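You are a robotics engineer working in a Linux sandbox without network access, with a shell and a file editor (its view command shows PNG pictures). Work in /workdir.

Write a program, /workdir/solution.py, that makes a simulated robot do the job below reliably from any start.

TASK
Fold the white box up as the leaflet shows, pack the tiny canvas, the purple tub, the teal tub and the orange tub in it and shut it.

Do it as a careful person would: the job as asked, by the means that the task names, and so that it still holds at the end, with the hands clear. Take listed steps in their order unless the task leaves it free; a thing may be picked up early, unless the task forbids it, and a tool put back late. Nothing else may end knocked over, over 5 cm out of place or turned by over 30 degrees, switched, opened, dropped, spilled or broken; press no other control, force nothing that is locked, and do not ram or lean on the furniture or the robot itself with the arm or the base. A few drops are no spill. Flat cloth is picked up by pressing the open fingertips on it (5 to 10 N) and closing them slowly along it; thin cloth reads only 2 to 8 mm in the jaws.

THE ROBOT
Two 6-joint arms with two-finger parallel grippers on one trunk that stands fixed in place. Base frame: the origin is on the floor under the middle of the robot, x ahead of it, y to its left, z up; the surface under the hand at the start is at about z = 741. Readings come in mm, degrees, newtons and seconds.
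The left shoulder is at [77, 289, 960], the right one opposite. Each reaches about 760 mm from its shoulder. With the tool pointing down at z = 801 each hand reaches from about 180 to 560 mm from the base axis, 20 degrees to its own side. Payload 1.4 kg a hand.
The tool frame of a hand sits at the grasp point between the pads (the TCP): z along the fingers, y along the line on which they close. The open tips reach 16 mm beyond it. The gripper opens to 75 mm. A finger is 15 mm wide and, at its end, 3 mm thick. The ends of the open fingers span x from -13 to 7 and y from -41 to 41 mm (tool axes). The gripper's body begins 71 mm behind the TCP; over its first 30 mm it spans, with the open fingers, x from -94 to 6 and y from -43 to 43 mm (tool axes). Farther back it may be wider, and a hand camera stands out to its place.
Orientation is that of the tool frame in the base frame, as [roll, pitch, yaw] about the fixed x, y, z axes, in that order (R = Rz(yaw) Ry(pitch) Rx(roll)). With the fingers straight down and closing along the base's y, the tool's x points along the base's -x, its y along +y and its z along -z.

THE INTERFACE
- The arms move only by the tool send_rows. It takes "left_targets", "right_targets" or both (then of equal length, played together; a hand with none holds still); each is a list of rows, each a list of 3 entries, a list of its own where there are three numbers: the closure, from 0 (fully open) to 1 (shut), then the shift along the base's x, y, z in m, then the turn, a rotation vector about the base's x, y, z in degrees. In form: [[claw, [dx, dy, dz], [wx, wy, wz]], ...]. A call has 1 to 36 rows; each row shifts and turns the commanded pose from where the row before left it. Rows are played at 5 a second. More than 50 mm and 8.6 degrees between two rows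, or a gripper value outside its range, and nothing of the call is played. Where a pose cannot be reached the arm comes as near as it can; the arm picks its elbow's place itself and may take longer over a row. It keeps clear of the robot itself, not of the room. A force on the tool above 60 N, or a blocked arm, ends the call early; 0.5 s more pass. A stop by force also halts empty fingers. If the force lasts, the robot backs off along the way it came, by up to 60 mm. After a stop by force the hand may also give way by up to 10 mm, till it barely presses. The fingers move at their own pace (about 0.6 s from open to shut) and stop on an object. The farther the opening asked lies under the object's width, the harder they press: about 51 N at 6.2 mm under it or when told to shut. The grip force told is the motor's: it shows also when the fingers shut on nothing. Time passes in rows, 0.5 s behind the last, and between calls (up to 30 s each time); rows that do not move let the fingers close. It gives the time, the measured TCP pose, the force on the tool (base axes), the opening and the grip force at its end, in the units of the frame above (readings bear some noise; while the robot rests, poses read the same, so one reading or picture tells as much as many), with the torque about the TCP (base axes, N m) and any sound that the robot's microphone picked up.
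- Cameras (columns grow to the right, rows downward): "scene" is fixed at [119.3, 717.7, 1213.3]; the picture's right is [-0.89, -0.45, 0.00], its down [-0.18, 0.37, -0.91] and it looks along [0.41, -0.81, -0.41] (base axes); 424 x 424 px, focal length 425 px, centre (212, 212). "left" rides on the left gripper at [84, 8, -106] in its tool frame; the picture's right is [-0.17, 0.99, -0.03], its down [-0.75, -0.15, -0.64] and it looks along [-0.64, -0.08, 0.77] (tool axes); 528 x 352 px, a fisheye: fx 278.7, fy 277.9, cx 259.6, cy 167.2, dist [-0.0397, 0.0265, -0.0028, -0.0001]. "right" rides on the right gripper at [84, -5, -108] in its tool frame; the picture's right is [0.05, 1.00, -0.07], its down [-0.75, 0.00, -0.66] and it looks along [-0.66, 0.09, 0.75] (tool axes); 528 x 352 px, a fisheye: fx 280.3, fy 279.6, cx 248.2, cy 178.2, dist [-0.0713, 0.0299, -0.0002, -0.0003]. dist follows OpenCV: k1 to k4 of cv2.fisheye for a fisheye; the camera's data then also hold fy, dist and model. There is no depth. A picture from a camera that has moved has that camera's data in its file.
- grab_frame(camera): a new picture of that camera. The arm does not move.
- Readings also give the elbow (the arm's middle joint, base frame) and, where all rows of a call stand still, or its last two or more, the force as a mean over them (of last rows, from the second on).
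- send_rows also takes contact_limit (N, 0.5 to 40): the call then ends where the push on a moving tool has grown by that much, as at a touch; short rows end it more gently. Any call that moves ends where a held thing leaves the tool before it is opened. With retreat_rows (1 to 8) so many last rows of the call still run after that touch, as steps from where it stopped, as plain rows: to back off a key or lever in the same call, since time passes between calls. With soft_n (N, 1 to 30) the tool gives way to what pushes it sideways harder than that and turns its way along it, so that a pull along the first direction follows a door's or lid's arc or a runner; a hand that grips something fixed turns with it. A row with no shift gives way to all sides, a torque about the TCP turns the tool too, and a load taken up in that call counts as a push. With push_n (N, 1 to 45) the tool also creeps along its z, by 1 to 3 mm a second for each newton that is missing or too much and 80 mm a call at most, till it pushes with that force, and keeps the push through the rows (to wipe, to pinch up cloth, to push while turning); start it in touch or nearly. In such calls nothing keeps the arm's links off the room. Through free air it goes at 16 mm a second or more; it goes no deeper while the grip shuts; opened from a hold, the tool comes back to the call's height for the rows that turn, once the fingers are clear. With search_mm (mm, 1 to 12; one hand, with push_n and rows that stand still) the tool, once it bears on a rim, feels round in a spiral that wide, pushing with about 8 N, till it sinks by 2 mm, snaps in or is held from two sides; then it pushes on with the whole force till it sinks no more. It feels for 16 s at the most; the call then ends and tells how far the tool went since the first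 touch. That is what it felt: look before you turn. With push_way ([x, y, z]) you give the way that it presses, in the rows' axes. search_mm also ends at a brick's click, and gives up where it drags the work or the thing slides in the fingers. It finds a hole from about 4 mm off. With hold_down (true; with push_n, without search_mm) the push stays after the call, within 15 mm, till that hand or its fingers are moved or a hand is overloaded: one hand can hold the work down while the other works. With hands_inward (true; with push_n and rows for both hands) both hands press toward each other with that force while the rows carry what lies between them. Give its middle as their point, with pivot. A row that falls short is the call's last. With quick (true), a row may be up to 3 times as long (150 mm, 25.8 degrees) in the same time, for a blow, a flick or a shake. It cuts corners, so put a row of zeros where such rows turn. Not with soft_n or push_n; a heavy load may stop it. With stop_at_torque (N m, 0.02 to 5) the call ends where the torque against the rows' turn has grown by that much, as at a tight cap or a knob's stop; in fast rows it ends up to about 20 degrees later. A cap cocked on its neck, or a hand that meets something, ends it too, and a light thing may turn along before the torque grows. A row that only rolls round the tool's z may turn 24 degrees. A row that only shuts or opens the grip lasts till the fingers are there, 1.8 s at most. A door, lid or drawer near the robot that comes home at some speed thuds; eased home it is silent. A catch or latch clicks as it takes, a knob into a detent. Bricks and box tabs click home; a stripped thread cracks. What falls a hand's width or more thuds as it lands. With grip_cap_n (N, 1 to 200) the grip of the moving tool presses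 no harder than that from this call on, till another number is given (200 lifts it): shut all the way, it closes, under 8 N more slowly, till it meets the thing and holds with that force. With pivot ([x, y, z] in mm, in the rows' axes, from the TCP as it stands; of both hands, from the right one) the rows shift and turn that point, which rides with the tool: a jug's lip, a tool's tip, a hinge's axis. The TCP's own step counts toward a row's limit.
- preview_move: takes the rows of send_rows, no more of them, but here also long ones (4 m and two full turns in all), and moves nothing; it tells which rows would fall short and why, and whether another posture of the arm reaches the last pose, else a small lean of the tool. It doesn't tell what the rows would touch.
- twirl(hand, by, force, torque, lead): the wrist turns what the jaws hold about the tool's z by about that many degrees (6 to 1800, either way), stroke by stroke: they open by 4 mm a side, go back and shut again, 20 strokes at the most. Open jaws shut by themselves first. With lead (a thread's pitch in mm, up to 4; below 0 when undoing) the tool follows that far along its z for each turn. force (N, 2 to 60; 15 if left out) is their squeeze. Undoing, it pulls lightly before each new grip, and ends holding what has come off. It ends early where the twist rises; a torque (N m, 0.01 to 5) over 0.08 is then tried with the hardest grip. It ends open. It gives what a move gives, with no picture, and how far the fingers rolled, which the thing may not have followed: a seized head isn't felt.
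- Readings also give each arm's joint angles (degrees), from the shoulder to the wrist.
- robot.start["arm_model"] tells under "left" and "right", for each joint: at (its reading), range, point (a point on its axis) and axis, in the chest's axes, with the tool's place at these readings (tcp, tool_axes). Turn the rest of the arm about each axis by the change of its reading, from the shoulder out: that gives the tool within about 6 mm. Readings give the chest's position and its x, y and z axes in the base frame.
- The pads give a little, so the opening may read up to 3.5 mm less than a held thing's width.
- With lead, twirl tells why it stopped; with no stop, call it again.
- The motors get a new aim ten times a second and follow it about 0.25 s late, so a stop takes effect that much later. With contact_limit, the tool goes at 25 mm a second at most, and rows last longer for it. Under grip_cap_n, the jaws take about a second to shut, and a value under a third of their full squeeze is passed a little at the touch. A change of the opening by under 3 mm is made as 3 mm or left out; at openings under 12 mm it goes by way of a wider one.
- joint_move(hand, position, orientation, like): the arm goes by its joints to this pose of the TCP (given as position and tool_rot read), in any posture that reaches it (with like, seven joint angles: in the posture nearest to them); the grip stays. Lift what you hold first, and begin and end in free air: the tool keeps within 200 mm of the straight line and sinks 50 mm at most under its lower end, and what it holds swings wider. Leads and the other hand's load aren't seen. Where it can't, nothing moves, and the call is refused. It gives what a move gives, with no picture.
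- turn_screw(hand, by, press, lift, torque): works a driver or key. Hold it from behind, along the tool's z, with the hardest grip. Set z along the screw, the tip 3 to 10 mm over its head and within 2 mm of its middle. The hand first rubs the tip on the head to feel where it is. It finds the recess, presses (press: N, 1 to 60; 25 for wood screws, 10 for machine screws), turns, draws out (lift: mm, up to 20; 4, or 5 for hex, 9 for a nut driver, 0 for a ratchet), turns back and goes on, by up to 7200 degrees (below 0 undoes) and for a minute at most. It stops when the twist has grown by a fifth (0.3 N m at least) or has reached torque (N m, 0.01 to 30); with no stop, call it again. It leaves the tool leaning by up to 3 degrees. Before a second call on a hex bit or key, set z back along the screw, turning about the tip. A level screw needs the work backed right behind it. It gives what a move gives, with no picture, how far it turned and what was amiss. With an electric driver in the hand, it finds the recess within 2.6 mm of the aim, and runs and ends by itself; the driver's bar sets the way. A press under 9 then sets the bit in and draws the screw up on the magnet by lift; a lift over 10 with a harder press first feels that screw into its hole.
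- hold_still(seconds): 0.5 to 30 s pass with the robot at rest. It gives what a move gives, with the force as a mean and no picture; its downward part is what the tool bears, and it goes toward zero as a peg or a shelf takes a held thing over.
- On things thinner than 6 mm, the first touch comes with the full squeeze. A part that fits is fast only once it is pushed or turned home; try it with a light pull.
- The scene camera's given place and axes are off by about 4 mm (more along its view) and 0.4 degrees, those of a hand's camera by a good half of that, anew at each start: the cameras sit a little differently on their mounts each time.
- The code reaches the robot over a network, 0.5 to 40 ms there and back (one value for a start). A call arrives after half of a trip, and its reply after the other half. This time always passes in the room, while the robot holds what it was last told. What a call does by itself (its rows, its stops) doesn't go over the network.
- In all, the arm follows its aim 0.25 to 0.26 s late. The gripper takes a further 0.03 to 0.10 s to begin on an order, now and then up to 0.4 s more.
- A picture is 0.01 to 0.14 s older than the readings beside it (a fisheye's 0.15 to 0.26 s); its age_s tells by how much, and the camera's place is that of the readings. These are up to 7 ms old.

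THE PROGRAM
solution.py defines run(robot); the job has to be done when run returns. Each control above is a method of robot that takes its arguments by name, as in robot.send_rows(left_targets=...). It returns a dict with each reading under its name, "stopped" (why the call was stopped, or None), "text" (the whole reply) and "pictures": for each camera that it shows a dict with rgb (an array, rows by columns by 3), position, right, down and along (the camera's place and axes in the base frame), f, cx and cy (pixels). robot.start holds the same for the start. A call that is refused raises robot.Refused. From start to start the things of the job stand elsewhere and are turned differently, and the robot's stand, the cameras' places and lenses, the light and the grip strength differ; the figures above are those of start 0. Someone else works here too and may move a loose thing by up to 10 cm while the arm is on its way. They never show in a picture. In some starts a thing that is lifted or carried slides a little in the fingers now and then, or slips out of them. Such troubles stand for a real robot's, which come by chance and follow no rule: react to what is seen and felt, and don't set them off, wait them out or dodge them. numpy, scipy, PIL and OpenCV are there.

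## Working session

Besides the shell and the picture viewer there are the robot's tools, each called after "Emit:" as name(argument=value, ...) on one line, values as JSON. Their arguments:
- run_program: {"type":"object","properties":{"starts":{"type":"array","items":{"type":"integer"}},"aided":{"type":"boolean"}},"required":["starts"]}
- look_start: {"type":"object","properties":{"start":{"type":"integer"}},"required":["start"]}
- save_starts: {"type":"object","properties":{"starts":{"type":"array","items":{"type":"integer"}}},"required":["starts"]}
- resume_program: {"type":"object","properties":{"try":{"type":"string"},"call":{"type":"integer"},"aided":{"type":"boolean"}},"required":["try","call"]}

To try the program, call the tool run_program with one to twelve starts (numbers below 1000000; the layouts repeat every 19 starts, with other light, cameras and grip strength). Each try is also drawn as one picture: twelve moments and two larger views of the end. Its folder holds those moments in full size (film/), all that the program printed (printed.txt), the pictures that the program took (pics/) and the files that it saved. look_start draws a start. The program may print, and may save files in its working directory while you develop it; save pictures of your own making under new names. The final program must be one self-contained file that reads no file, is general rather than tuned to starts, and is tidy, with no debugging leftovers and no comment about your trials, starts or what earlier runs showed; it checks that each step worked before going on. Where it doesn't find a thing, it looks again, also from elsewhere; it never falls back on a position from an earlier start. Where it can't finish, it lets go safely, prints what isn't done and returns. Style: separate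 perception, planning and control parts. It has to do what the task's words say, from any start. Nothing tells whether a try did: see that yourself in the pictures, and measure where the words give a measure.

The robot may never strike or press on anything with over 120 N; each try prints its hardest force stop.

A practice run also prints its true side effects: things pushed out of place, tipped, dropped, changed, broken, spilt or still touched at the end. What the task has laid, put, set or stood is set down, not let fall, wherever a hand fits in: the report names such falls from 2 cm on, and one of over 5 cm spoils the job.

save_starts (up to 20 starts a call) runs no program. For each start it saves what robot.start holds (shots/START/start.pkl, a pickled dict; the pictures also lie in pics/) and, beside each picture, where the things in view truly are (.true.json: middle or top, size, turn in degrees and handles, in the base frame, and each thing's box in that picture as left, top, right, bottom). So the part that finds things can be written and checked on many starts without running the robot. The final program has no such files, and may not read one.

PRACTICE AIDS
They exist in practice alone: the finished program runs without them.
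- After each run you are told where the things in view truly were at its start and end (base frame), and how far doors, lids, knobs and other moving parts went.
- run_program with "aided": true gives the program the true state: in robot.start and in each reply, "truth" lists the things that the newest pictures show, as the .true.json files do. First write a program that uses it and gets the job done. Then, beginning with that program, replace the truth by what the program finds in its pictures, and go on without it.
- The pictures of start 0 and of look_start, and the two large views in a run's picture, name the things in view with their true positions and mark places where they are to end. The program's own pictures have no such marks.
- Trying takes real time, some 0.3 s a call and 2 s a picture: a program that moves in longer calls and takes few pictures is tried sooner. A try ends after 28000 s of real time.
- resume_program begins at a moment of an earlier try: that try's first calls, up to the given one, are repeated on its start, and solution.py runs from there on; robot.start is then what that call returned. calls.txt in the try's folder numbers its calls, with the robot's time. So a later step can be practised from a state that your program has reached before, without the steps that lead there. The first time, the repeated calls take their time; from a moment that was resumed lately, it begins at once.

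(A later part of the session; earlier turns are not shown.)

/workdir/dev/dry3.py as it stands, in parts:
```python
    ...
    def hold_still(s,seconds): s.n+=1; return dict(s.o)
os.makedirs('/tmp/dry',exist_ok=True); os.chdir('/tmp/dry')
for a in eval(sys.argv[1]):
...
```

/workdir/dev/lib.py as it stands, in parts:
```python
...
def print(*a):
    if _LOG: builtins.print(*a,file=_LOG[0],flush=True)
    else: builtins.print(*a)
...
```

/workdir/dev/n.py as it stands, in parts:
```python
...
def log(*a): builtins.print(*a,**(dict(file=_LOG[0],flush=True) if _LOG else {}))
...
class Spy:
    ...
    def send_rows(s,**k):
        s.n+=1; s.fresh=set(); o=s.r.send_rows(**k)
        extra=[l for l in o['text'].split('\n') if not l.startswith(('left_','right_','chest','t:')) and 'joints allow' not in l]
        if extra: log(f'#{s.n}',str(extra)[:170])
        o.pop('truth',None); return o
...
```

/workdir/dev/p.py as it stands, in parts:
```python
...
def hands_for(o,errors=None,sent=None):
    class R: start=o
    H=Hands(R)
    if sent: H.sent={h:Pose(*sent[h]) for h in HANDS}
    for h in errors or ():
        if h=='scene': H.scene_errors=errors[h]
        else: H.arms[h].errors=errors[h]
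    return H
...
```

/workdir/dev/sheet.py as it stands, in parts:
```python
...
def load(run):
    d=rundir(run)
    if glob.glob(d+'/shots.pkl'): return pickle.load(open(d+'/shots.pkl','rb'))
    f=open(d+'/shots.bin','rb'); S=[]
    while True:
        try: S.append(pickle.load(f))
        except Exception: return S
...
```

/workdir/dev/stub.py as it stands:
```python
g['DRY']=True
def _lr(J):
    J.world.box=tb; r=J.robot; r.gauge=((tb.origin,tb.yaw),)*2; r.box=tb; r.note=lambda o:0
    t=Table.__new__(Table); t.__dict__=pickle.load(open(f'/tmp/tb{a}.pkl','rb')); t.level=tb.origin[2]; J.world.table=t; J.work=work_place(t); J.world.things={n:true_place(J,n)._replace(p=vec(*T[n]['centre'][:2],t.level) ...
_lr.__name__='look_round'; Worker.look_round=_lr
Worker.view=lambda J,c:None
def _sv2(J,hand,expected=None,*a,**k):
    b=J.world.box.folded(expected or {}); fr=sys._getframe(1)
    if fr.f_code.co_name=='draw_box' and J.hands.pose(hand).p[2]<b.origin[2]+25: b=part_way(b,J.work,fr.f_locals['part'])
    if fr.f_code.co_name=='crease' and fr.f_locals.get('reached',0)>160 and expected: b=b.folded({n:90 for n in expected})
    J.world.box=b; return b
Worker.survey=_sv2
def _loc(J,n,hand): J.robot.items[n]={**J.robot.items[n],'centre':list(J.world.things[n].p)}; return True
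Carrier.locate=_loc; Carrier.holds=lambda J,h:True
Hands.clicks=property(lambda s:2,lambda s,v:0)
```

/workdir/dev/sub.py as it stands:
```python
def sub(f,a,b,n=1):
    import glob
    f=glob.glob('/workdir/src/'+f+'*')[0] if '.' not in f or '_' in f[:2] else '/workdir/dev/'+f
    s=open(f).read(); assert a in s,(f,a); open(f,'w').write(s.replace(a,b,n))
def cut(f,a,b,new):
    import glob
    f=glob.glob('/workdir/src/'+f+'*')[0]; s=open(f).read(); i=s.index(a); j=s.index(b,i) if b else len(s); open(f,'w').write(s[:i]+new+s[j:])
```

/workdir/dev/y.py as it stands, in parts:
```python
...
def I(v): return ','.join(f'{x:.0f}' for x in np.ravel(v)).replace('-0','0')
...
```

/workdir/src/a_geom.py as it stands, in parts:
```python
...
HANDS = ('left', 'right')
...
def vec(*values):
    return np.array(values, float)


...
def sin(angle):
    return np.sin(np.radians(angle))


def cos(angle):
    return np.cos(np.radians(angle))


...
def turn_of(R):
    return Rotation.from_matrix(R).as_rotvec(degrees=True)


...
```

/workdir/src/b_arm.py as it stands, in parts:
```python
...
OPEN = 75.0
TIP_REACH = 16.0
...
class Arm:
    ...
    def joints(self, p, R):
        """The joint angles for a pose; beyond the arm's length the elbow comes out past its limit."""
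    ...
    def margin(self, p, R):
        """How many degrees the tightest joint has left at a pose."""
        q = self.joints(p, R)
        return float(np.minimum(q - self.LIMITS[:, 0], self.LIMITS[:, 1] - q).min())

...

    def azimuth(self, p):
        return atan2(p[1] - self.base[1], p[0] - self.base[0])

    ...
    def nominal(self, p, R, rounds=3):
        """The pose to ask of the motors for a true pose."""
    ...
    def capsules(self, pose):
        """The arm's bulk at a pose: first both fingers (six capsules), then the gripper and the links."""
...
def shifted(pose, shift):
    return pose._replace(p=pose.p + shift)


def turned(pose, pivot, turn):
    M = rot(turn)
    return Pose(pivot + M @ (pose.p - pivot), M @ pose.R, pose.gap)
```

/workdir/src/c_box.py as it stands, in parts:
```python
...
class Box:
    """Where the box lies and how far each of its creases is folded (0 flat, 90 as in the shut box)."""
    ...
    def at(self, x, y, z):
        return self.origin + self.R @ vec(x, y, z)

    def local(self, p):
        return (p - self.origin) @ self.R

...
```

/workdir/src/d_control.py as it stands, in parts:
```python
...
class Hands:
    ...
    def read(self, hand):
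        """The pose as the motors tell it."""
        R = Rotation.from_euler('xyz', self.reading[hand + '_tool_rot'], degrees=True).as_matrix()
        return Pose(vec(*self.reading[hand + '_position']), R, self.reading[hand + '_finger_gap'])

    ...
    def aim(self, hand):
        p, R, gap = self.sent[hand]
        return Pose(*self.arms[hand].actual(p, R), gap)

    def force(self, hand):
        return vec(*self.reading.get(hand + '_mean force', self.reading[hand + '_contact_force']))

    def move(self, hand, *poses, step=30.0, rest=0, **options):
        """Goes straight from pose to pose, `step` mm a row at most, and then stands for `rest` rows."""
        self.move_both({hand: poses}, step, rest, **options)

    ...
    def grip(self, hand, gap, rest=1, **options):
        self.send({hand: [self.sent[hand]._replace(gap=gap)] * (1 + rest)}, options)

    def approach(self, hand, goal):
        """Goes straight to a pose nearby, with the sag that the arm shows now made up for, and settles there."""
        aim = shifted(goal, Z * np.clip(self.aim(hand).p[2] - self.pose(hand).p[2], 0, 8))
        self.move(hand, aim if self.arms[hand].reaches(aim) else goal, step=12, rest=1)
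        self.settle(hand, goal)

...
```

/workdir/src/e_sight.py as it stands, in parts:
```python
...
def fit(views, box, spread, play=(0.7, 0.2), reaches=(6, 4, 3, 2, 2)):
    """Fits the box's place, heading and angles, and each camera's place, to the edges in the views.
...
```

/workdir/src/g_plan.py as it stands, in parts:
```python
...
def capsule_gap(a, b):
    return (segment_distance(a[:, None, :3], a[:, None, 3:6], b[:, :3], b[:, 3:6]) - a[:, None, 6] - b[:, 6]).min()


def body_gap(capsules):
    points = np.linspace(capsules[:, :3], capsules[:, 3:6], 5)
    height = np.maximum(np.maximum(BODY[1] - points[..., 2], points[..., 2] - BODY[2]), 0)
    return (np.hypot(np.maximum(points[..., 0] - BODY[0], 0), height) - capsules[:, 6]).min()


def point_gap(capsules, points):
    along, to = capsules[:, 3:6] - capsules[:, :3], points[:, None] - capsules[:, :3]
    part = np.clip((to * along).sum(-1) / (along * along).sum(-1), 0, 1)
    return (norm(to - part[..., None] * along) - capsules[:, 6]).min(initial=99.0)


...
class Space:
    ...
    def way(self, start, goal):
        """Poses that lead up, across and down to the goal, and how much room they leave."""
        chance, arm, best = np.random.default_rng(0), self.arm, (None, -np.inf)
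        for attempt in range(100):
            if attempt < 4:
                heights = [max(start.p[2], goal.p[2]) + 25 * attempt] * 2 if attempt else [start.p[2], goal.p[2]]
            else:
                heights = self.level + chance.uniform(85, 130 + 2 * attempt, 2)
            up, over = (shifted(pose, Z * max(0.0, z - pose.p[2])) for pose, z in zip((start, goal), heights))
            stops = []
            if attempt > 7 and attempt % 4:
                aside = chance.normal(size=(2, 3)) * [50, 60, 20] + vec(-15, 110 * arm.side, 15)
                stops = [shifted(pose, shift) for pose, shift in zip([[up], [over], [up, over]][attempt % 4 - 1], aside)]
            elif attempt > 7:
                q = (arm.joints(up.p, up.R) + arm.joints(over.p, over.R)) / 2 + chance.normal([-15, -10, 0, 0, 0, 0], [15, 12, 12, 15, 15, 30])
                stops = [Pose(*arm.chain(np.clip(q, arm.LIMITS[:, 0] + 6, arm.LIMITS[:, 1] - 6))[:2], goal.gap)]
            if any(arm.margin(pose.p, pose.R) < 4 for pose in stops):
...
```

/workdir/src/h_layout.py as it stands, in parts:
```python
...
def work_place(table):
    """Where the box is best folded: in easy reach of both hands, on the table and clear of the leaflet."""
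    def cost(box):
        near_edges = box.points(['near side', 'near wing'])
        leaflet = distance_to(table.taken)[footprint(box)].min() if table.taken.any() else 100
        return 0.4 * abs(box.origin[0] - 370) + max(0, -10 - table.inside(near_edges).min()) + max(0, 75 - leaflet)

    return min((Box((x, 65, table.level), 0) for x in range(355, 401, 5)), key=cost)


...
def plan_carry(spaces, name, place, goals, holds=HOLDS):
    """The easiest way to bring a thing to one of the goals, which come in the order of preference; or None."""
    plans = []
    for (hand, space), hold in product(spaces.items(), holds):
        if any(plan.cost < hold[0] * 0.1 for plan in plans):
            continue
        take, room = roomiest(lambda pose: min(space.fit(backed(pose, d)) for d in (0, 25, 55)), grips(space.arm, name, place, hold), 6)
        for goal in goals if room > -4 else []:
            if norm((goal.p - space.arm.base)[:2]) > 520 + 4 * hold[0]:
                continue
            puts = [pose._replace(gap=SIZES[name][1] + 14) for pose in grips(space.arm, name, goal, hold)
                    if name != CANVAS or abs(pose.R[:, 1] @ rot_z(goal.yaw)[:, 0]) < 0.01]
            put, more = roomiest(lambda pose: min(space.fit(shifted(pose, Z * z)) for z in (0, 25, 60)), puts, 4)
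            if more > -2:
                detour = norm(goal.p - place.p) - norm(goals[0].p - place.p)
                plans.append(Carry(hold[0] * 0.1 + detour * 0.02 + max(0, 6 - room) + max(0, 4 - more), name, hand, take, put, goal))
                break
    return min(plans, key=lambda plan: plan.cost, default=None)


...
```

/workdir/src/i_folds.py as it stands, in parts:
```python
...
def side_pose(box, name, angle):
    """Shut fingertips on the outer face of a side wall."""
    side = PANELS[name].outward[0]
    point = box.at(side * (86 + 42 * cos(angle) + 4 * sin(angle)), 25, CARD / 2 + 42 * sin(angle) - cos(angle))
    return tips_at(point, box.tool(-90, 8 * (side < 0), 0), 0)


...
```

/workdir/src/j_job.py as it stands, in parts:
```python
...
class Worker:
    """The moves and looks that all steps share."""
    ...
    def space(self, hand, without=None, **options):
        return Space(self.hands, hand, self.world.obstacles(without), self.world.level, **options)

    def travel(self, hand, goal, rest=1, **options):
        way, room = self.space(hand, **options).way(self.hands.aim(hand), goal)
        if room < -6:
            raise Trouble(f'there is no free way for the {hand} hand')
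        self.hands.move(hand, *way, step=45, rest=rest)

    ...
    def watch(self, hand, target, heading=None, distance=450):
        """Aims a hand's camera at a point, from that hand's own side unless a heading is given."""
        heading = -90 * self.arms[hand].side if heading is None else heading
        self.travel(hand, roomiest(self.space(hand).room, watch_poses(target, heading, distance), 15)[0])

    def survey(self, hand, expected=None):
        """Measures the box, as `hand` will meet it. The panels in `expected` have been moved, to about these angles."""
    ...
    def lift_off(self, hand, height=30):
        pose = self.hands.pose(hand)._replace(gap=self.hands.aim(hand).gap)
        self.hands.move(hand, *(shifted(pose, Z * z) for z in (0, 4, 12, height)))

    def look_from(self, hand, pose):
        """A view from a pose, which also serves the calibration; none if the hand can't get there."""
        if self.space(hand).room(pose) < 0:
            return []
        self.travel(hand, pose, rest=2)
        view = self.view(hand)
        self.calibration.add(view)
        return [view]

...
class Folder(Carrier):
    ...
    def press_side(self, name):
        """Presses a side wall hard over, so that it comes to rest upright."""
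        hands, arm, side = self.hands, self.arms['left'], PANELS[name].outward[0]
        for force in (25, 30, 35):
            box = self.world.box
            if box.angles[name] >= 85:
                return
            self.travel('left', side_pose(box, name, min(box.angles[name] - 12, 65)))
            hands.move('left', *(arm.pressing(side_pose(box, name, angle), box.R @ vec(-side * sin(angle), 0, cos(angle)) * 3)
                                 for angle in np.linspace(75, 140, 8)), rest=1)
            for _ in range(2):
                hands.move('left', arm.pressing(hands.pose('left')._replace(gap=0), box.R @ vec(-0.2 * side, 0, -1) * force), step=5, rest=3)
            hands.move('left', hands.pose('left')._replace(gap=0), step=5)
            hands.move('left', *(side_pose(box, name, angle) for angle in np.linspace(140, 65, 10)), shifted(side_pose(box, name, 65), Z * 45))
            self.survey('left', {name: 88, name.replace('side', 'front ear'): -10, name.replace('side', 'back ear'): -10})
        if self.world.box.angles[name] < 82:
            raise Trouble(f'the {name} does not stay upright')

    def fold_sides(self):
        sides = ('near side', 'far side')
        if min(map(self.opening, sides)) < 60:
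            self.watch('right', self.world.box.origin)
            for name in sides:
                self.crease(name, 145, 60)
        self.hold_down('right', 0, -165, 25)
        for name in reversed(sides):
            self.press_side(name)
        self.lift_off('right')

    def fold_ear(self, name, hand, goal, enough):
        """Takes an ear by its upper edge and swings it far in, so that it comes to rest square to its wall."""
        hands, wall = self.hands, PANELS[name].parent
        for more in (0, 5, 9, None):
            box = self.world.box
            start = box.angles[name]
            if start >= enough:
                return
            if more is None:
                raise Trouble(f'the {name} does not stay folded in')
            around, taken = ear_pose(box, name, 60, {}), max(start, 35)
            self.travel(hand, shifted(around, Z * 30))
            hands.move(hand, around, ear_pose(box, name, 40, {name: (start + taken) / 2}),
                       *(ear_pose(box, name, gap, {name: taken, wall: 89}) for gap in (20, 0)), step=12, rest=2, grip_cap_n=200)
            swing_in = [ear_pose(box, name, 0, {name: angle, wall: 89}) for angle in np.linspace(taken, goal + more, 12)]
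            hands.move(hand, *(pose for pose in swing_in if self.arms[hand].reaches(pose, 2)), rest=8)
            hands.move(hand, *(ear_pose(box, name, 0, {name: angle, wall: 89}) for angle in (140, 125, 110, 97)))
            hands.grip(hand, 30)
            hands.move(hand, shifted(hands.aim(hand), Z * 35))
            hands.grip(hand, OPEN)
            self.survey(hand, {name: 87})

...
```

```bash
cd /workdir/dev && python3 - <<'E'
from sub import *
sub('g',"/ (along * along).sum(-1), 0, 1)","/ ((along * along).sum(-1) + 1e-9), 0, 1)")
sub('h',"min(space.fit(shifted(pose, Z * z)) for z in (0, 25, 60))","min(space.fit(shifted(pose, Z * z)) for z in (0, 25, 80))")
sub('j',"""        if self.space(hand).room(pose) < 0:
            return []
        self.travel(hand, pose, rest=2)
""","""        space = self.space(hand)
        way, room = space.way(self.hands.aim(hand), pose) if space.room(pose) > 0 else (None, -1)
        if room < 0:
            return []
        self.hands.move(hand, *way, step=45, rest=2)
""")
E
cat >> stub.py <<'E'
if not hasattr(Worker,'_lf'):
    Worker._lf=Worker.look_from
    def _lf(J,h,p):
        v=J._lf(h,p)
        if not v: log('  skip',h,I(p.p))
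        return v
    Worker.look_from=_lf
E
cat > dr <<'E'
#!/bin/bash
export OMP_NUM_THREADS=1; ./mk y.py; python3 dry3.py "[0,1,2,4,5,7]" > /tmp/a.txt 2>&1 & python3 dry3.py "[9,10,13,15,16,17]" > /tmp/b.txt 2>&1; wait; cat /tmp/a.txt /tmp/b.txt | sed 's/ off 0,0,-\?[0-9] e0,0//g'
E
chmod +x dr; sed -i "s#os.makedirs('/tmp/dry',exist_ok=True); os.chdir('/tmp/dry')#_d=f'/tmp/dry/{os.getpid()}'; os.makedirs(_d,exist_ok=True); os.chdir(_d)#" dry3.py; time ./dr
```

```text
0 | calls | 93 | work 400,65,741 box 419,14,741 | purp r36 638,-117>612,-184 c4 | teal l50 730,181>612,188 c5 | tiny r45 610,36>612,-292 c4 | oran l50 679,-1>588,272 c5 | skip left 350,120,801 | skip right 350,-120,801 | ERR #93 k0 Trouble('there is no free way for the left hand') fold_sides:1571 crease:1531 travel:1290
1 | calls | 181 | work 370,65,750 box 263,86,750 | teal r12 555,-86>576,-208 c2 | tiny r24 532,-3>612,-304 c2 | oran r24 428,118>504,-328 c2 | purp r45 451,254>432,-388 c4 | ERR #181 k0 Trouble('there is no free way for the right hand') fold_lid_flaps:1660 crease:1531 travel:1290
2 | calls | 162 | work 385,65,749 box 409,265,749 | tiny r36 602,-67>612,-184 c4 | oran r45 647,41>576,-280 c4 | skip left 335,123,809 | skip right 336,-117,809 | ERR #162 k0 Trouble('there is no free way for the right hand') fold_lid_flaps:1660 crease:1531 travel:1290
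4 | calls | 189 | work 370,65,741 box 393,187,741 | teal r0 567,-187>564,-232 c1 | purp l12 585,173>576,248 c2 TILT4 | tiny r24 573,-70>624,-316 c2 | oran r45 576,95>516,-304 c4 | ERR #189 k0 Trouble('there is no free way for the right hand') fold_lid_flaps:1660 crease:1531 travel:1290
5 | calls | 175 | work 370,65,733 box 395,99,733 | oran l0 513,269>540,272 c0 | tiny r24 591,-111>612,-196 c2 | teal r45 604,59>540,-268 c4 | ERR #175 k0 Trouble('there is no free way for the right hand') fold_lid_flaps:1660 crease:1531 travel:1290
7 | calls | 177 | work 370,65,742 box 257,-149,742 | purp l0 473,0>564,200 c0 | tiny r12 497,-185>468,-388 c1 | oran r24 528,29>360,-388 c2 | ERR #177 k0 Trouble('there is no free way for the right hand') fold_lid_flaps:1660 crease:1531 travel:1290
9 | calls | 92 | work 400,65,745 box 419,12,745 | teal l36 639,116>576,260 c4 | tiny r45 665,-50>612,-256 c4 | purp l53 759,263>492,56 c5 | purp r24 492,56>540,-328 c2 | skip left 350,120,805 | skip right 350,-120,805 | ERR #92 k0 Trouble('there is no free way for the left hand') fold_sides:1571 crease:1531 travel:1290
10 | calls | 189 | work 395,65,733 box 406,57,733 | tiny r36 622,-292>588,-292 c4 | teal r36 651,-168>612,-184 c4 | oran l45 608,-65>600,176 c4 | purp l50 734,182>624,272 c5 | skip left 345,120,793 | skip right 345,-120,793 | ERR #189 k0 Trouble('there is no free way for the right hand') fold_lid_flaps:1660 crease:1531 travel:1290
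13 | calls | 189 | work 370,65,737 box 336,-132,737 | teal l0 426,111>564,200 c0 | tiny r0 482,-311>492,-388 c0 | purp r0 513,-143>420,-460 c2 | oran l36 538,-57>576,80 c4 | ERR #189 k0 Trouble('there is no free way for the right hand') fold_lid_flaps:1660 crease:1531 travel:1290
15 | calls | 104 | work 400,65,743 box 472,23,743 | teal r36 659,-138>624,-268 c4 | oran l36 662,207>612,212 c4 | purp r45 658,-52>552,-328 c4 | tiny l45 656,30>528,-4 c4 | tiny r24 528,-4>468,-388 c2 | skip left 350,120,803 | skip right 350,-120,803 | ERR #104 k0 Trouble('there is no free way for the left hand') fold_sides:1571 crease:1531 travel:1290
call 73 arm gap 96 body 0 [230.5  82.8 768.1] [ 355.3 -181.4  939.5] ['crease', 'move']
16 | calls | 183 | work 355,65,743 box 272,103,743 | purp l0 498,31>540,224 c0 | oran r0 506,-223>516,-280 c0 | tiny r0 488,-49>480,-376 c0 | teal l24 476,125>612,272 c2 | ERR #183 k0 Trouble('there is no free way for the right hand') fold_lid_flaps:1660 crease:1531 travel:1290
17 | calls | 174 | work 370,65,737 box 394,122,737 | tiny r12 579,-180>576,-256 c2 | purp r24 600,-79>600,-148 c2 | teal l36 607,5>564,236 c4 | ERR #174 k0 Trouble('there is no free way for the right hand') fold_lid_flaps:1660 crease:1531 travel:1290
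real	1m10.071s
user	2m16.356s
sys	0m0.160s
```

```bash
cd /workdir/dev && cat >> y.py <<'E'
_travel=Worker.travel
def _t(J,hand,goal,rest=1,**k):
    try: _travel(J,hand,goal,rest,**k)
    except Trouble as e:
        if 'free way' in str(e):
            S=J.space(hand,**k)
            for nm,p in (('from',J.hands.aim(hand)),('to',goal)):
                o=[]
                for z in (0,30,60,90):
                    q=shifted(p,Z*z); C=S.arm.capsules(q); o.append(I([S.arm.margin(*S.arm.nominal(q.p,q.R)),capsule_gap(C,S.other),body_gap(C),point_gap(C,S.obstacles)]))
                log('  ',nm,I(p.p),'joint,other,body,obst',*o)
        raise
Worker.travel=_t
E
./mk y.py; python3 dry3.py "[0,5]" | sed 's/.*|\( from\)/\1/'
```

```text
 from 315,85,765 joint,other,body,obst 51,103,88,20 46,90,88,17 40,82,94,25 34,79,105,50 | to 514,85,770 joint,other,body,obst 13,122,150,92 5,119,144,95 -3,123,137,99 -5,131,145,99 | ERR #93 k0 Trouble('there is no free way for the left hand') fold_sides:1571 crease:1531 _t:1840 travel:1290
 from 359,2,763 joint,other,body,obst 51,24,88,10 46,4,98,22 41,-6,113,37 35,-7,133,62 | to 262,-159,762 joint,other,body,obst 40,95,44,60 42,82,44,82 44,75,51,99 44,71,64,99 | ERR #175 k0 Trouble('there is no free way for the right hand') fold_lid_flaps:1660 crease:1531 _t:1840 travel:1290
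```

```bash
cd /workdir/dev && python3 - <<'E'
from sub import *
sub('b',"    def azimuth(self",'''    def raised(self, pose, height):
        """A pose moved up, with the tool leaning outward as far as the arm's length asks for it."""
        pose, azimuth = shifted(pose, Z * height), self.azimuth(pose.p)
        leaning = (turned(pose, pose.p + pose.R[:, 2] * TIP_REACH, vec(sin(azimuth), -cos(azimuth), 0) * lean) for lean in range(0, 25, 4))
        return next((pose for pose in leaning if self.joints(*self.nominal(pose.p, pose.R))[2] > 30), pose)

    def azimuth(self''')
sub('g',"(shifted(pose, Z * max(0.0, z - pose.p[2])) for","(arm.raised(pose, z - pose.p[2]) if z > pose.p[2] else pose for")
sub('d',"    def approach(",'''    def rise(self, hand, height):
        self.move(hand, self.arms[hand].raised(self.aim(hand), height))

    def approach(''')
import re
s=open('../src/j_job.py').read()
s,n=re.subn(r"hands\.move\((\w+|'\w+'), shifted\(hands\.aim\(\1\), Z \* (\d+)\)\)",r"hands.rise(\1, \2)",s); print(n)
open('../src/j_job.py','w').write(s)
sub('j',"""        self.lift_off('right')
        self.survey('left', {'front'""","""        self.lift_off('right')
        self.watch('right', box.origin)
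        self.survey('left', {'front'""")
sub('j',", shifted(side_pose(box, name, 65), Z * 45))",")\n            hands.rise('left', 45)\n            hands.grip('left', OPEN)")
sub('j',"self.travel(hand, shifted(around, Z * 30))","self.travel(hand, self.arms[hand].raised(around, 30))")
sub('h',"range(355, 401, 5)","range(365, 396, 5)")
E
./dr | sed -E 's/\| (tiny|purp|teal|oran|skip)[^|]*//g'
```

```text
4
0 | calls | 342 | work 395,65,741 box 419,14,741 | END #342 t0 real 21
1 | calls | 327 | work 370,65,750 box 263,86,750 | END #327 t0 real 21
2 | calls | 314 | work 385,65,749 box 409,265,749 | END #314 t0 real 14
4 | calls | 337 | work 370,65,741 box 393,187,741 | END #337 t0 real 13
5 | calls | 324 | work 370,65,733 box 395,99,733 | END #324 t0 real 10
7 | calls | 325 | work 370,65,742 box 257,-149,742 | END #325 t0 real 16
9 | calls | 330 | work 395,65,745 box 419,12,745 | END #330 t0 real 14
10 | calls | 342 | work 395,65,733 box 406,57,733 | END #342 t0 real 14
13 | calls | 336 | work 370,65,737 box 336,-132,737 | END #336 t0 real 14
15 | calls | 353 | work 395,65,743 box 472,23,743 | END #353 t0 real 16
16 | calls | 330 | work 365,65,743 box 272,103,743 | END #330 t0 real 16
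17 | calls | 321 | work 370,65,737 box 394,122,737 | END #321 t0 real 11
```

Emit:
run_program(starts=[5,9,7], aided=true)

```text
start 5: the program ran to its end; ended at 170 s after 121 calls; force stops 0; side effects: kit box back is still touched; picture: runs/056_start5/film.png
truly, at the start (base frame, mm): white box middle [395.0, 99.0, 734.0], turned -165.0 degrees; tiny canvas middle [591.0, -111.0, 743.0], turned -126.0 degrees; white box inside top [395.0, 97.0, 735.0], turned -165.0 degrees; purple tub middle [626.0, 175.0, 749.0], turned 56.0 degrees; teal tub middle [604.0, 59.0, 749.0], turned 13.0 degrees; orange tub middle [513.0, 269.0, 749.0], turned -127.0 degrees; white box right front ear middle [259.0, 173.0, 734.0], turned to -0.0 degrees (shut 90.0, open 0.0); white box front wall middle [368.0, 201.0, 734.0], turned to -0.0 degrees (shut 90.0, open 0.0); white box wall top middle [360.0, 228.0, 734.0], turned to -0.0 degrees (shut 90.0, open 0.0); white box right side middle [286.0, 70.0, 734.0], turned to -0.0 degrees (shut 90.0, open 0.0); white box inner wall middle [353.0, 255.0, 734.0], turned to -0.0 degrees (shut 90.0, open 0.0); white box left front ear middle [475.0, 230.0, 734.0], turned to -0.0 degrees (shut 90.0, open 0.0); white box right back ear middle [314.0, -32.0, 734.0], turned to 0.0 degrees (shut 90.0, open 0.0); square post middle [371.0, -757.0, 742.0], turned 93.0 degrees; white box left side middle [503.0, 128.0, 734.0], turned to 0.0 degrees (shut 90.0, open 0.0); white box back wall middle [422.0, -3.0, 734.0], turned to -0.0 degrees (shut 90.0, open 0.0)
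truly, at the end (base frame, mm): white box middle [368.0, 79.0, 734.0], turned -163.0 degrees; tiny canvas middle [614.0, -181.0, 742.0], turned -167.0 degrees; white box inside top [368.0, 78.0, 735.0], turned -163.0 degrees; purple tub middle [626.0, 175.0, 749.0], turned 56.0 degrees; teal tub middle [604.0, 59.0, 749.0], turned 13.0 degrees; orange tub middle [538.0, 268.0, 749.0], turned -142.0 degrees; white box back wall middle [399.0, -22.0, 734.0], turned to 0.0 degrees (shut 90.0, open 0.0); white box right back ear middle [292.0, -54.0, 734.0], turned to 0.0 degrees (shut 90.0, open 0.0); white box lid middle [430.0, -119.0, 734.0], turned to 0.0 degrees (shut 90.0, open 0.0); white box right lid wing middle [333.0, -153.0, 734.0], turned to 0.1 degrees (shut 90.0, open 0.0); white box right side middle [261.0, 46.0, 734.0], turned to 0.0 degrees (shut 90.0, open 0.0); white box left back ear middle [506.0, 13.0, 734.0], turned to 0.1 degrees (shut 90.0, open 0.0); white box left lid wing middle [529.0, -92.0, 734.0], turned to 0.1 degrees (shut 90.0, open 0.0); white box left side middle [474.0, 113.0, 734.0], turned to 0.0 degrees (shut 90.0, open 0.0); white box lid flap middle [459.0, -212.0, 734.0], turned to 0.0 degrees (shut 90.0, open 0.0); white box front wall middle [336.0, 180.0, 734.0], turned to -0.0 degrees (shut 90.0, open 0.0)
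truly, parts that move: white box right front ear turns from 90 (shut) to 0 (open) degrees: -0 at the start, -0 to -0 on the way, -0 at the end; white box front wall turns from 90 (shut) to 0 (open) degrees: -0 at the start, -0 to -0 on the way, -0 at the end; white box wall top turns from 90 (shut) to 0 (open) degrees: -0 at the start, -0 to -0 on the way, 0 at the end; white box right side turns from 90 (shut) to 0 (open) degrees: -0 at the start, -0 to -0 on the way, 0 at the end; white box inner wall turns from 90 (shut) to 0 (open) degrees: -0 at the start, -0 to -0 on the way, 0 at the end; white box left front ear turns from 90 (shut) to 0 (open) degrees: -0 at the start, -0 to -0 on the way, 0 at the end; white box right back ear turns from 90 (shut) to 0 (open) degrees: 0 at the start, 0 to 0 on the way, 0 at the end; white box left side turns from 90 (shut) to 0 (open) degrees: 0 at the start, 0 to 0 on the way, 0 at the end

start 9: the program ran to its end; ended at 183 s after 133 calls; force stops 0; side effects: kit box is still touched; picture: runs/056_start9/film.png
truly, at the start (base frame, mm): white box middle [419.0, 12.0, 746.0], turned 170.0 degrees; tiny canvas middle [665.0, -50.0, 753.0], turned -134.0 degrees; white box inside top [419.0, 11.0, 747.0], turned 170.0 degrees; purple tub middle [759.0, 263.0, 759.0], turned 113.0 degrees; teal tub middle [639.0, 116.0, 759.0], turned -141.0 degrees; orange tub middle [629.0, 188.0, 759.0], turned 175.0 degrees; white box right front ear middle [328.0, 136.0, 746.0], turned to -0.0 degrees (shut 90.0, open 0.0); white box inner wall middle [447.0, 172.0, 746.0], turned to -0.0 degrees (shut 90.0, open 0.0); white box wall top middle [443.0, 144.0, 746.0], turned to -0.0 degrees (shut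 90.0, open 0.0); white box front wall middle [438.0, 116.0, 746.0], turned to -0.0 degrees (shut 90.0, open 0.0); white box right back ear middle [291.0, -72.0, 746.0], turned to 0.0 degrees (shut 90.0, open 0.0); white box right side middle [309.0, 31.0, 746.0], turned to -0.0 degrees (shut 90.0, open 0.0); white box right lid wing middle [282.0, -179.0, 746.0], turned to 0.0 degrees (shut 90.0, open 0.0); white box back wall middle [401.0, -92.0, 746.0], turned to -0.0 degrees (shut 90.0, open 0.0); white box left front ear middle [548.0, 98.0, 746.0], turned to -0.0 degrees (shut 90.0, open 0.0); white box lid middle [384.0, -193.0, 746.0], turned to -0.0 degrees (shut 90.0, open 0.0)
truly, at the end (base frame, mm): white box middle [403.0, 58.0, 746.0], turned 171.0 degrees; tiny canvas middle [619.0, -244.0, 753.0], turned -174.0 degrees; white box inside top [403.0, 57.0, 747.0], turned 171.0 degrees; purple tub middle [610.0, -145.0, 759.0], turned 93.0 degrees; teal tub middle [579.0, 257.0, 759.0], turned -127.0 degrees; orange tub middle [629.0, 188.0, 759.0], turned 175.0 degrees; white box back wall middle [387.0, -46.0, 746.0], turned to 0.0 degrees (shut 90.0, open 0.0); white box right side middle [292.0, 75.0, 746.0], turned to 0.0 degrees (shut 90.0, open 0.0); white box right back ear middle [277.0, -28.0, 746.0], turned to 0.0 degrees (shut 90.0, open 0.0); white box left side middle [514.0, 41.0, 746.0], turned to 0.0 degrees (shut 90.0, open 0.0); white box left back ear middle [498.0, -63.0, 746.0], turned to 0.0 degrees (shut 90.0, open 0.0); white box front wall middle [419.0, 163.0, 746.0], turned to 0.0 degrees (shut 90.0, open 0.0); white box lid middle [371.0, -147.0, 746.0], turned to -0.0 degrees (shut 90.0, open 0.0); white box wall top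 middle [424.0, 191.0, 746.0], turned to 0.0 degrees (shut 90.0, open 0.0); white box right front ear middle [309.0, 181.0, 746.0], turned to 0.0 degrees (shut 90.0, open 0.0); white box right lid wing middle [269.0, -135.0, 746.0], turned to 0.0 degrees (shut 90.0, open 0.0)
truly, parts that move: white box right front ear turns from 90 (shut) to 0 (open) degrees: -0 at the start, -0 to -0 on the way, 0 at the end; white box inner wall turns from 90 (shut) to 0 (open) degrees: -0 at the start, -0 to -0 on the way, -0 at the end; white box wall top turns from 90 (shut) to 0 (open) degrees: -0 at the start, -0 to -0 on the way, 0 at the end; white box front wall turns from 90 (shut) to 0 (open) degrees: -0 at the start, -0 to -0 on the way, 0 at the end; white box right back ear turns from 90 (shut) to 0 (open) degrees: 0 at the start, 0 to 0 on the way, 0 at the end; white box right side turns from 90 (shut) to 0 (open) degrees: -0 at the start, -0 to -0 on the way, 0 at the end; white box right lid wing turns from 90 (shut) to 0 (open) degrees: 0 at the start, 0 to 0 on the way, 0 at the end; white box back wall turns from 90 (shut) to 0 (open) degrees: -0 at the start, -0 to -0 on the way, 0 at the end

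start 7: the program ran to its end; ended at 264 s after 146 calls; force stops 0; side effects: none; picture: runs/056_start7/film.png
truly, at the start (base frame, mm): white box middle [257.0, -149.0, 743.0], turned 143.0 degrees; tiny canvas middle [497.0, -185.0, 751.0], turned 129.0 degrees; white box inside top [257.0, -150.0, 744.0], turned 143.0 degrees; purple tub middle [473.0, 0.0, 756.0], turned -131.0 degrees; teal tub middle [590.0, 111.0, 756.0], turned -110.0 degrees; orange tub middle [528.0, 29.0, 756.0], turned -56.0 degrees; white box inner wall middle [355.0, -20.0, 743.0], turned to -0.0 degrees (shut 90.0, open 0.0); white box right front ear middle [233.0, 3.0, 743.0], turned to -0.0 degrees (shut 90.0, open 0.0); white box wall top middle [338.0, -42.0, 743.0], turned to -0.0 degrees (shut 90.0, open 0.0); white box left side middle [347.0, -217.0, 743.0], turned to -0.0 degrees (shut 90.0, open 0.0); white box front wall middle [321.0, -65.0, 743.0], turned to -0.0 degrees (shut 90.0, open 0.0); white box left back ear middle [283.0, -300.0, 743.0], turned to 0.0 degrees (shut 90.0, open 0.0); white box back wall middle [194.0, -234.0, 743.0], turned to -0.0 degrees (shut 90.0, open 0.0); white box left front ear middle [411.0, -132.0, 743.0], turned to -0.0 degrees (shut 90.0, open 0.0); white box right side middle [168.0, -82.0, 743.0], turned to -0.0 degrees (shut 90.0, open 0.0); white box left lid wing middle [212.0, -380.0, 743.0], turned to 0.0 degrees (shut 90.0, open 0.0)
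truly, at the end (base frame, mm): white box middle [257.0, -149.0, 743.0], turned 143.0 degrees; tiny canvas middle [451.0, -387.0, 751.0], turned 167.0 degrees; white box inside top [257.0, -150.0, 744.0], turned 143.0 degrees; purple tub middle [556.0, 197.0, 756.0], turned -106.0 degrees; teal tub middle [590.0, 111.0, 756.0], turned -110.0 degrees; orange tub middle [501.0, 103.0, 756.0], turned -56.0 degrees; white box left front ear middle [411.0, -132.0, 743.0], turned to -0.0 degrees (shut 90.0, open 0.0); white box left side middle [347.0, -217.0, 743.0], turned to -0.0 degrees (shut 90.0, open 0.0); white box front wall middle [321.0, -65.0, 743.0], turned to -0.0 degrees (shut 90.0, open 0.0); white box wall top middle [338.0, -42.0, 743.0], turned to -0.0 degrees (shut 90.0, open 0.0); white box inner wall middle [355.0, -20.0, 743.0], turned to -0.0 degrees (shut 90.0, open 0.0); white box left back ear middle [283.0, -300.0, 743.0], turned to 0.0 degrees (shut 90.0, open 0.0); leaflet middle [675.0, -235.0, 874.0], turned -102.0 degrees; white box back wall middle [194.0, -234.0, 743.0], turned to -0.0 degrees (shut 90.0, open 0.0); white box right front ear middle [233.0, 3.0, 743.0], turned to -0.0 degrees (shut 90.0, open 0.0); white box right side middle [168.0, -82.0, 743.0], turned to -0.0 degrees (shut 90.0, open 0.0)
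truly, parts that move: white box inner wall turns from 90 (shut) to 0 (open) degrees: -0 at the start, -0 to -0 on the way, -0 at the end; white box right front ear turns from 90 (shut) to 0 (open) degrees: -0 at the start, -0 to -0 on the way, -0 at the end; white box wall top turns from 90 (shut) to 0 (open) degrees: -0 at the start, -0 to -0 on the way, -0 at the end; white box left side turns from 90 (shut) to 0 (open) degrees: -0 at the start, -0 to -0 on the way, -0 at the end; white box front wall turns from 90 (shut) to 0 (open) degrees: -0 at the start, -0 to -0 on the way, -0 at the end; white box left back ear turns from 90 (shut) to 0 (open) degrees: 0 at the start, 0 to 0 on the way, 0 at the end; white box back wall turns from 90 (shut) to 0 (open) degrees: -0 at the start, -0 to -0 on the way, -0 at the end; white box left front ear turns from 90 (shut) to 0 (open) degrees: -0 at the start, -0 to -0 on the way, -0 at the end
```

```bash
cd /workdir/dev && cat > L <<'E'
#!/bin/bash
r=${1:-$(ls ../runs | tail -1 | cut -c1-3)}; for d in $(ls -d ../runs/$(printf %03d $((10#$r)))_start${2:-*} | sort -V); do echo "== ${d##*start}"; tr '\n' '~' < $d/log.txt | sed -E 's/ *~ +/ | /g; s/~/\n/g; s/ +/ /g' | grep -v "left the tool" ; done
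E
sed -i "s/if extra: log/if extra and 'left the tool' not in str(extra): log/; s/log(f'#{s.n}',str/log(f'  #{s.n}',str/" n.py; chmod +x L; ./L
```

```text
== 5
look_round #0 t0 | work 370,65,734 box 390,96,734
make_room #21 t39 | oran l0 514,265>540,260 c0 off -6,5,0 e13,-8 | tiny r24 588,-113>612,-184 c2 off -3,0,0 e1,-2
draw_box #63 t118 | s24 390,96/15 e1,-3 | s27 384,91/15 e-2,-2 | s30 383,90/15 e-2,-3 | s33 383,90/16 e-2,-3 | s36 380,90/16 e-3,-3 | s39 380,90/16 e-1,-1 | s42 380,90/16 e0,-3 | s45 366,79/17 e-3,-3 | s48 363,77/17 e-1,-3 | s51 363,77/17 e-2,-3 | s54 363,77/17 e-2,-2 | s57 363,77/17 e-3,-3 
ERR #118 k57 Trouble('the box does not slide to its work place') draw_box:1495
== 7
look_round #0 t0 | work 370,65,740 box 267,-152,740
make_room #21 t37 | purp l0 482,-3>564,200 c0 off -82,-202,0 e-1,0 | purp l0 481,-2>564,200 c0 off -82,-202,0 e0,0 | purp l0 482,-2>564,200 c0 off -82,-202,0 e-1,0 | purp l0 481,-2>564,200 c0 off -82,-202,0 e-1,0 | purp l0 481,-2>564,200 c0 off 0,-5,0 e-4,-2 | tiny r0 505,-187>456,-388 c1 off 5,-1,0 e-4,0 | oran r36 537,26>348,-400 c4 off 162,501,0 e0,4 | oran r36 510,105>348,-400 c4 off 162,501,0 e-1,0 | oran r36 509,101>348,-400 c4 off 162,501,0 e-1,-1 | oran r36 509,100>348,-400 c4 off 162,501,0 e-1,-1 | oran r36 509,100>348,-400 c4 off 162,501,0 e-1,-1 | oran r36 509,100>348,-400 c4 off 162,501,0 e-1,0
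ERR #143 k55 Trouble('the orange tub could not be moved') make_room:1473
== 9
look_round #0 t0 | work 395,65,744 box 419,13,744
make_room #21 t40 | teal l36 638,116>576,260 c4 off 2,-2,0 e1,-1 | tiny r45 663,-49>612,-244 c4 off 8,1,0 e-5,-1 | purp l50 753,263>600,-136 c5 off 10,-8,0 e3,-2
draw_box #82 t144 | s23 419,13/-10 e0,0 | s26 409,42/-10 e-2,1 | s29 406,53/-9 e-2,1 | s32 404,57/-9 e-2,0 | s35 404,58/-9 e-2,0 | s38 404,58/-9 e-2,0 | s41 403,59/-9 e-2,0 | s44 403,59/-9 e-2,0 | s47 403,59/-9 e-2,0 | s50 403,59/-9 e-1,0 | s53 403,59/-9 e-1,0 
ERR #130 k53 Trouble('the box does not slide to its work place') draw_box:1495
```

```bash
cd /workdir/dev && sed -n 22,34p ../runs/056_start7/calls.txt | cut -c1-260; python3 sheet.py 56:7 "[13,14,15,21,22,24,25,26,27,28,29,30]" 0.72
```

```text
22 53.1 s send_rows
23 57.8 s send_rows
24 57.8 s grab_frame
25 62.2 s send_rows
26 62.2 s grab_frame
27 64.6 s send_rows
28 67.2 s send_rows
29 67.2 s grab_frame
30 67.2 s grab_frame
31 70.5 s send_rows
32 75.2 s send_rows
33 75.2 s grab_frame
34 79.6 s send_rows
```

View /workdir/v/s.png

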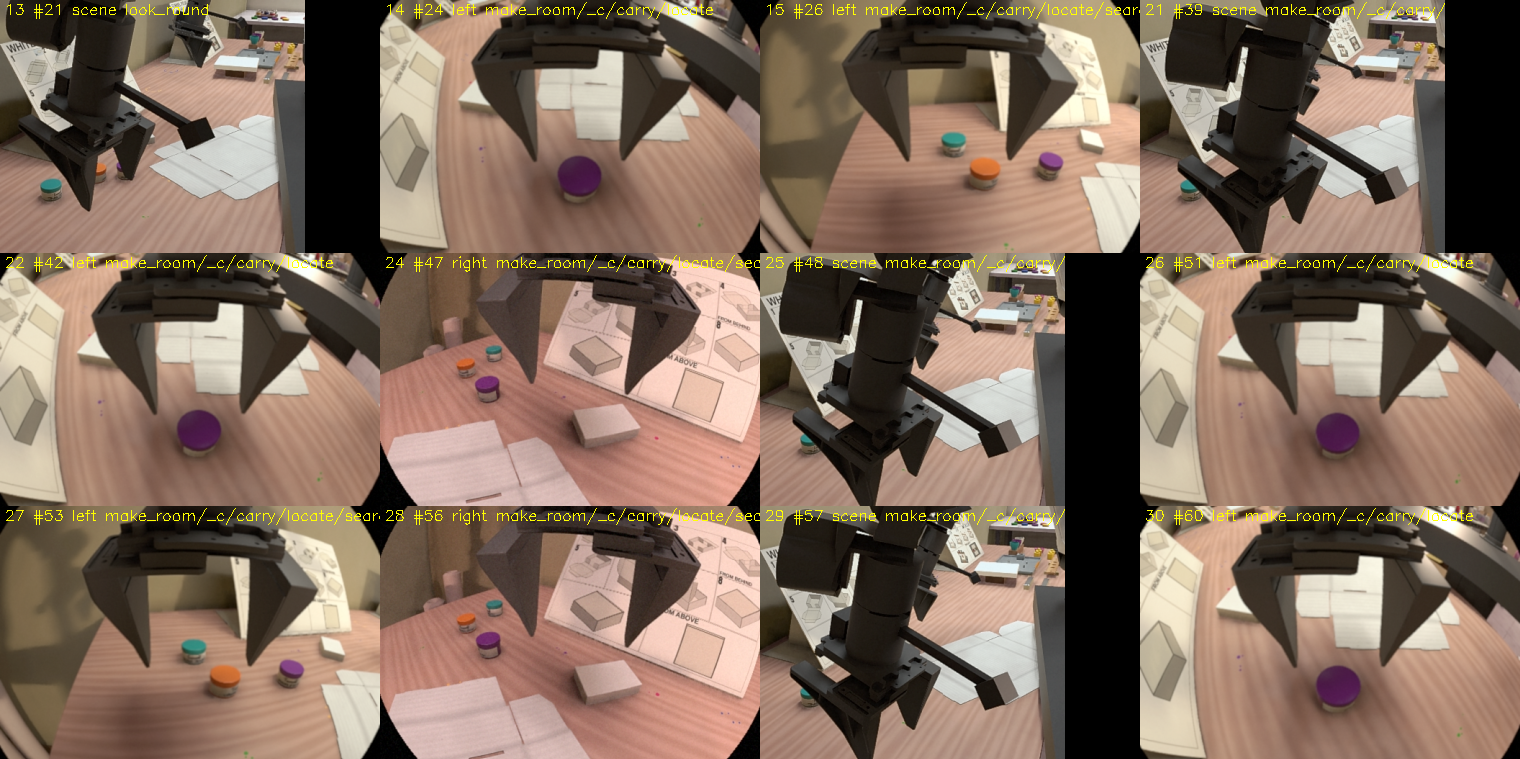

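```bash
cd /workdir/dev && cat > m5.py <<'E'
from p import *
for st in (5,9):
    for s in load(f'56:{st}')[21:54]:
        if s['cam']=='scene' and 'draw' in s['tag']:
            H=hands_for(s['o'],s['extra'],s['sent']); b,tb=Box(*s['gauge'][0]),Box(*s['gauge'][1]); t=Box(b.at(*tb.local(s['box'][0])),s['box'][1]+b.yaw-tb.yaw)
            h=min(HANDS,key=lambda h:H.pose(h).p[2]); p=H.pose(h); a=H.aim(h)
            print(st,h[0],'box',t.origin[:2],round(t.yaw,1),'tips',*[t.local(p.p+p.R@vec(0,k*39,16)) for k in (-1,1)],'lag',a.p-p.p,turn_of(a.R@p.R.T),'F',H.force(h))
E
python3 m5.py
```

```text
5 l box [390.   96.1] 14.8 tips [-30.9 -89.4  33.3] [ 31.  -41.9  32.8] lag [-0.1  0.4 -0.3] [ 0.5 -0.   0.2] F [-1.9  1.2  0. ]
5 l box [383.6  90.7] 15.4 tips [-52.2 -98.8   1.1] [ 20.  -69.9   6.8] lag [-25.3   1.9  -7.9] [ 0.3  5.9 -0.4] F [ 6.2  1.8 13.5]
5 l box [383.2  90.4] 15.4 tips [ -70.  -104.5    1.1] [  7.2 -96.3   8.5] lag [-27.4   4.2  -8.9] [ 0.4  6.8 -0.1] F [ 5.2  2.3 12.5]
5 l box [382.5  90.5] 15.5 tips [ -89.9 -108.3    1.7] [ -13.4 -121.8    8.6] lag [-26.9   8.8  -9.3] [1.7 6.5 0.1] F [ 6.  -0.  10.9]
5 l box [380.3  90.3] 15.8 tips [-114.4 -109.8    1.4] [ -44.5 -143.9    7.6] lag [-23.4  11.2  -8.6] [ 2.3  5.7 -0.1] F [ 5.5 -0.5 13.2]
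5 l box [379.9  90.2] 15.9 tips [-134.9 -106.9    1.4] [ -77.3 -159.2    7.7] lag [-22.3  14.   -8.5] [2.8 5.6 0.3] F [ 4.2 -0.3 12.3]
5 l box [379.9  90. ] 16.0 tips [-33.9 -88.4  33.1] [ 30.4 -44.2  32.7] lag [-0.   0.7 -0.1] [0.4 0.1 0.4] F [-1.7  1.9  0.4]
5 l box [366.2  78.6] 17.2 tips [-44.1 -92.    1.2] [ 30.  -67.8   3.6] lag [-17.6   6.9  -6.4] [ 1.4  3.6 -0.5] F [ 4.2  0.7 11.7]
5 l box [363.2  76.6] 17.4 tips [-50.1 -93.8   1.4] [ 27.7 -90.7   5.5] lag [-20.2   7.7  -7.6] [ 1.6  4.7 -0.2] F [ 4.3  0.2 11.8]
5 l box [363.1  76.6] 17.3 tips [-55.  -93.7   1.3] [  20.7 -111.9    5.5] lag [-19.6   9.9  -7.8] [ 1.9  4.6 -0. ] F [ 4.1 -0.1 11.8]
5 l box [363.1  76.6] 17.3 tips [-60.8 -93.    1.7] [   7.1 -131.1    5.5] lag [-18.   10.3  -8. ] [ 2.   4.1 -0. ] F [ 2.7 -0.1 11.1]
9 r box [419.4  12.8] -9.7 tips [ 25.3 -92.6  33.4] [-30.2 -37.8  33.7] lag [ 2.5 -0.  -0.9] [-0.2 -0.1 -0.1] F [-1.6 -0.7  0.5]
9 r box [409.3  41.6] -9.7 tips [ 22.9 -70.6   1.6] [-40.7 -25.4   1. ] lag [-2.3 -1.1 -5.7] [0.1 0.5 1.2] F [-0.8 -0.9  6.2]
9 r box [405.8  53.2] -9.4 tips [ 23.  -60.8   0.9] [-46.8 -26.    0.9] lag [-2.7  0.7 -5.6] [-0.   0.3  1.3] F [-1.5 -0.9  7.5]
9 r box [404.5  56.8] -9.2 tips [ 24.  -53.8   0.9] [-50.3 -30.    0.7] lag [-2.8  0.7 -5.7] [0.4 0.6 1.4] F [ 0.8  0.2 10.8]
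9 r box [404.1  57.8] -9.0 tips [ 24.6 -45.4   1. ] [-52.4 -33.3   0.8] lag [-3.8 -0.3 -5.9] [0.1 0.7 1.1] F [-0.   0.4  8.1]
9 r box [404.1  57.8] -9.0 tips [ 24.  -35.3   0.9] [-54.  -35.2   0.7] lag [-4.5 -1.1 -5.9] [-0.3  1.   1. ] F [0.6 0.  8.3]
9 r box [403.4  58.8] -8.9 tips [ 22.6 -30.9   1. ] [-54.5 -42.5   1. ] lag [-4.   3.  -6.3] [1.2 1.  1.1] F [-0.8 -1.2  6.6]
9 r box [403.3  59.1] -8.8 tips [ 21.2 -28.6   0.6] [-53.4 -51.4   0.9] lag [-4.   5.9 -6.3] [1.9 1.2 1.1] F [0.5 0.3 8.4]
9 r box [402.9  59. ] -8.6 tips [ 19.6 -26.6   0.6] [-50.8 -60.2   1.2] lag [-4.5  6.8 -6.8] [2.1 1.4 1. ] F [1.1 0.4 9.3]
9 r box [402.9  59.2] -8.6 tips [ 17.4 -23.6   0.3] [-47.2 -67.3   0.7] lag [-5.3  5.8 -6.8] [1.9 2.  1. ] F [ 0.1 -0.7  9.3]
9 r box [402.9  59.2] -8.6 tips [ 15.3 -21.5   0.3] [-42.3 -74.1   1.1] lag [-7.5  6.5 -7.4] [1.9 2.2 1.2] F [ 0.2 -1.1  8.4]
```

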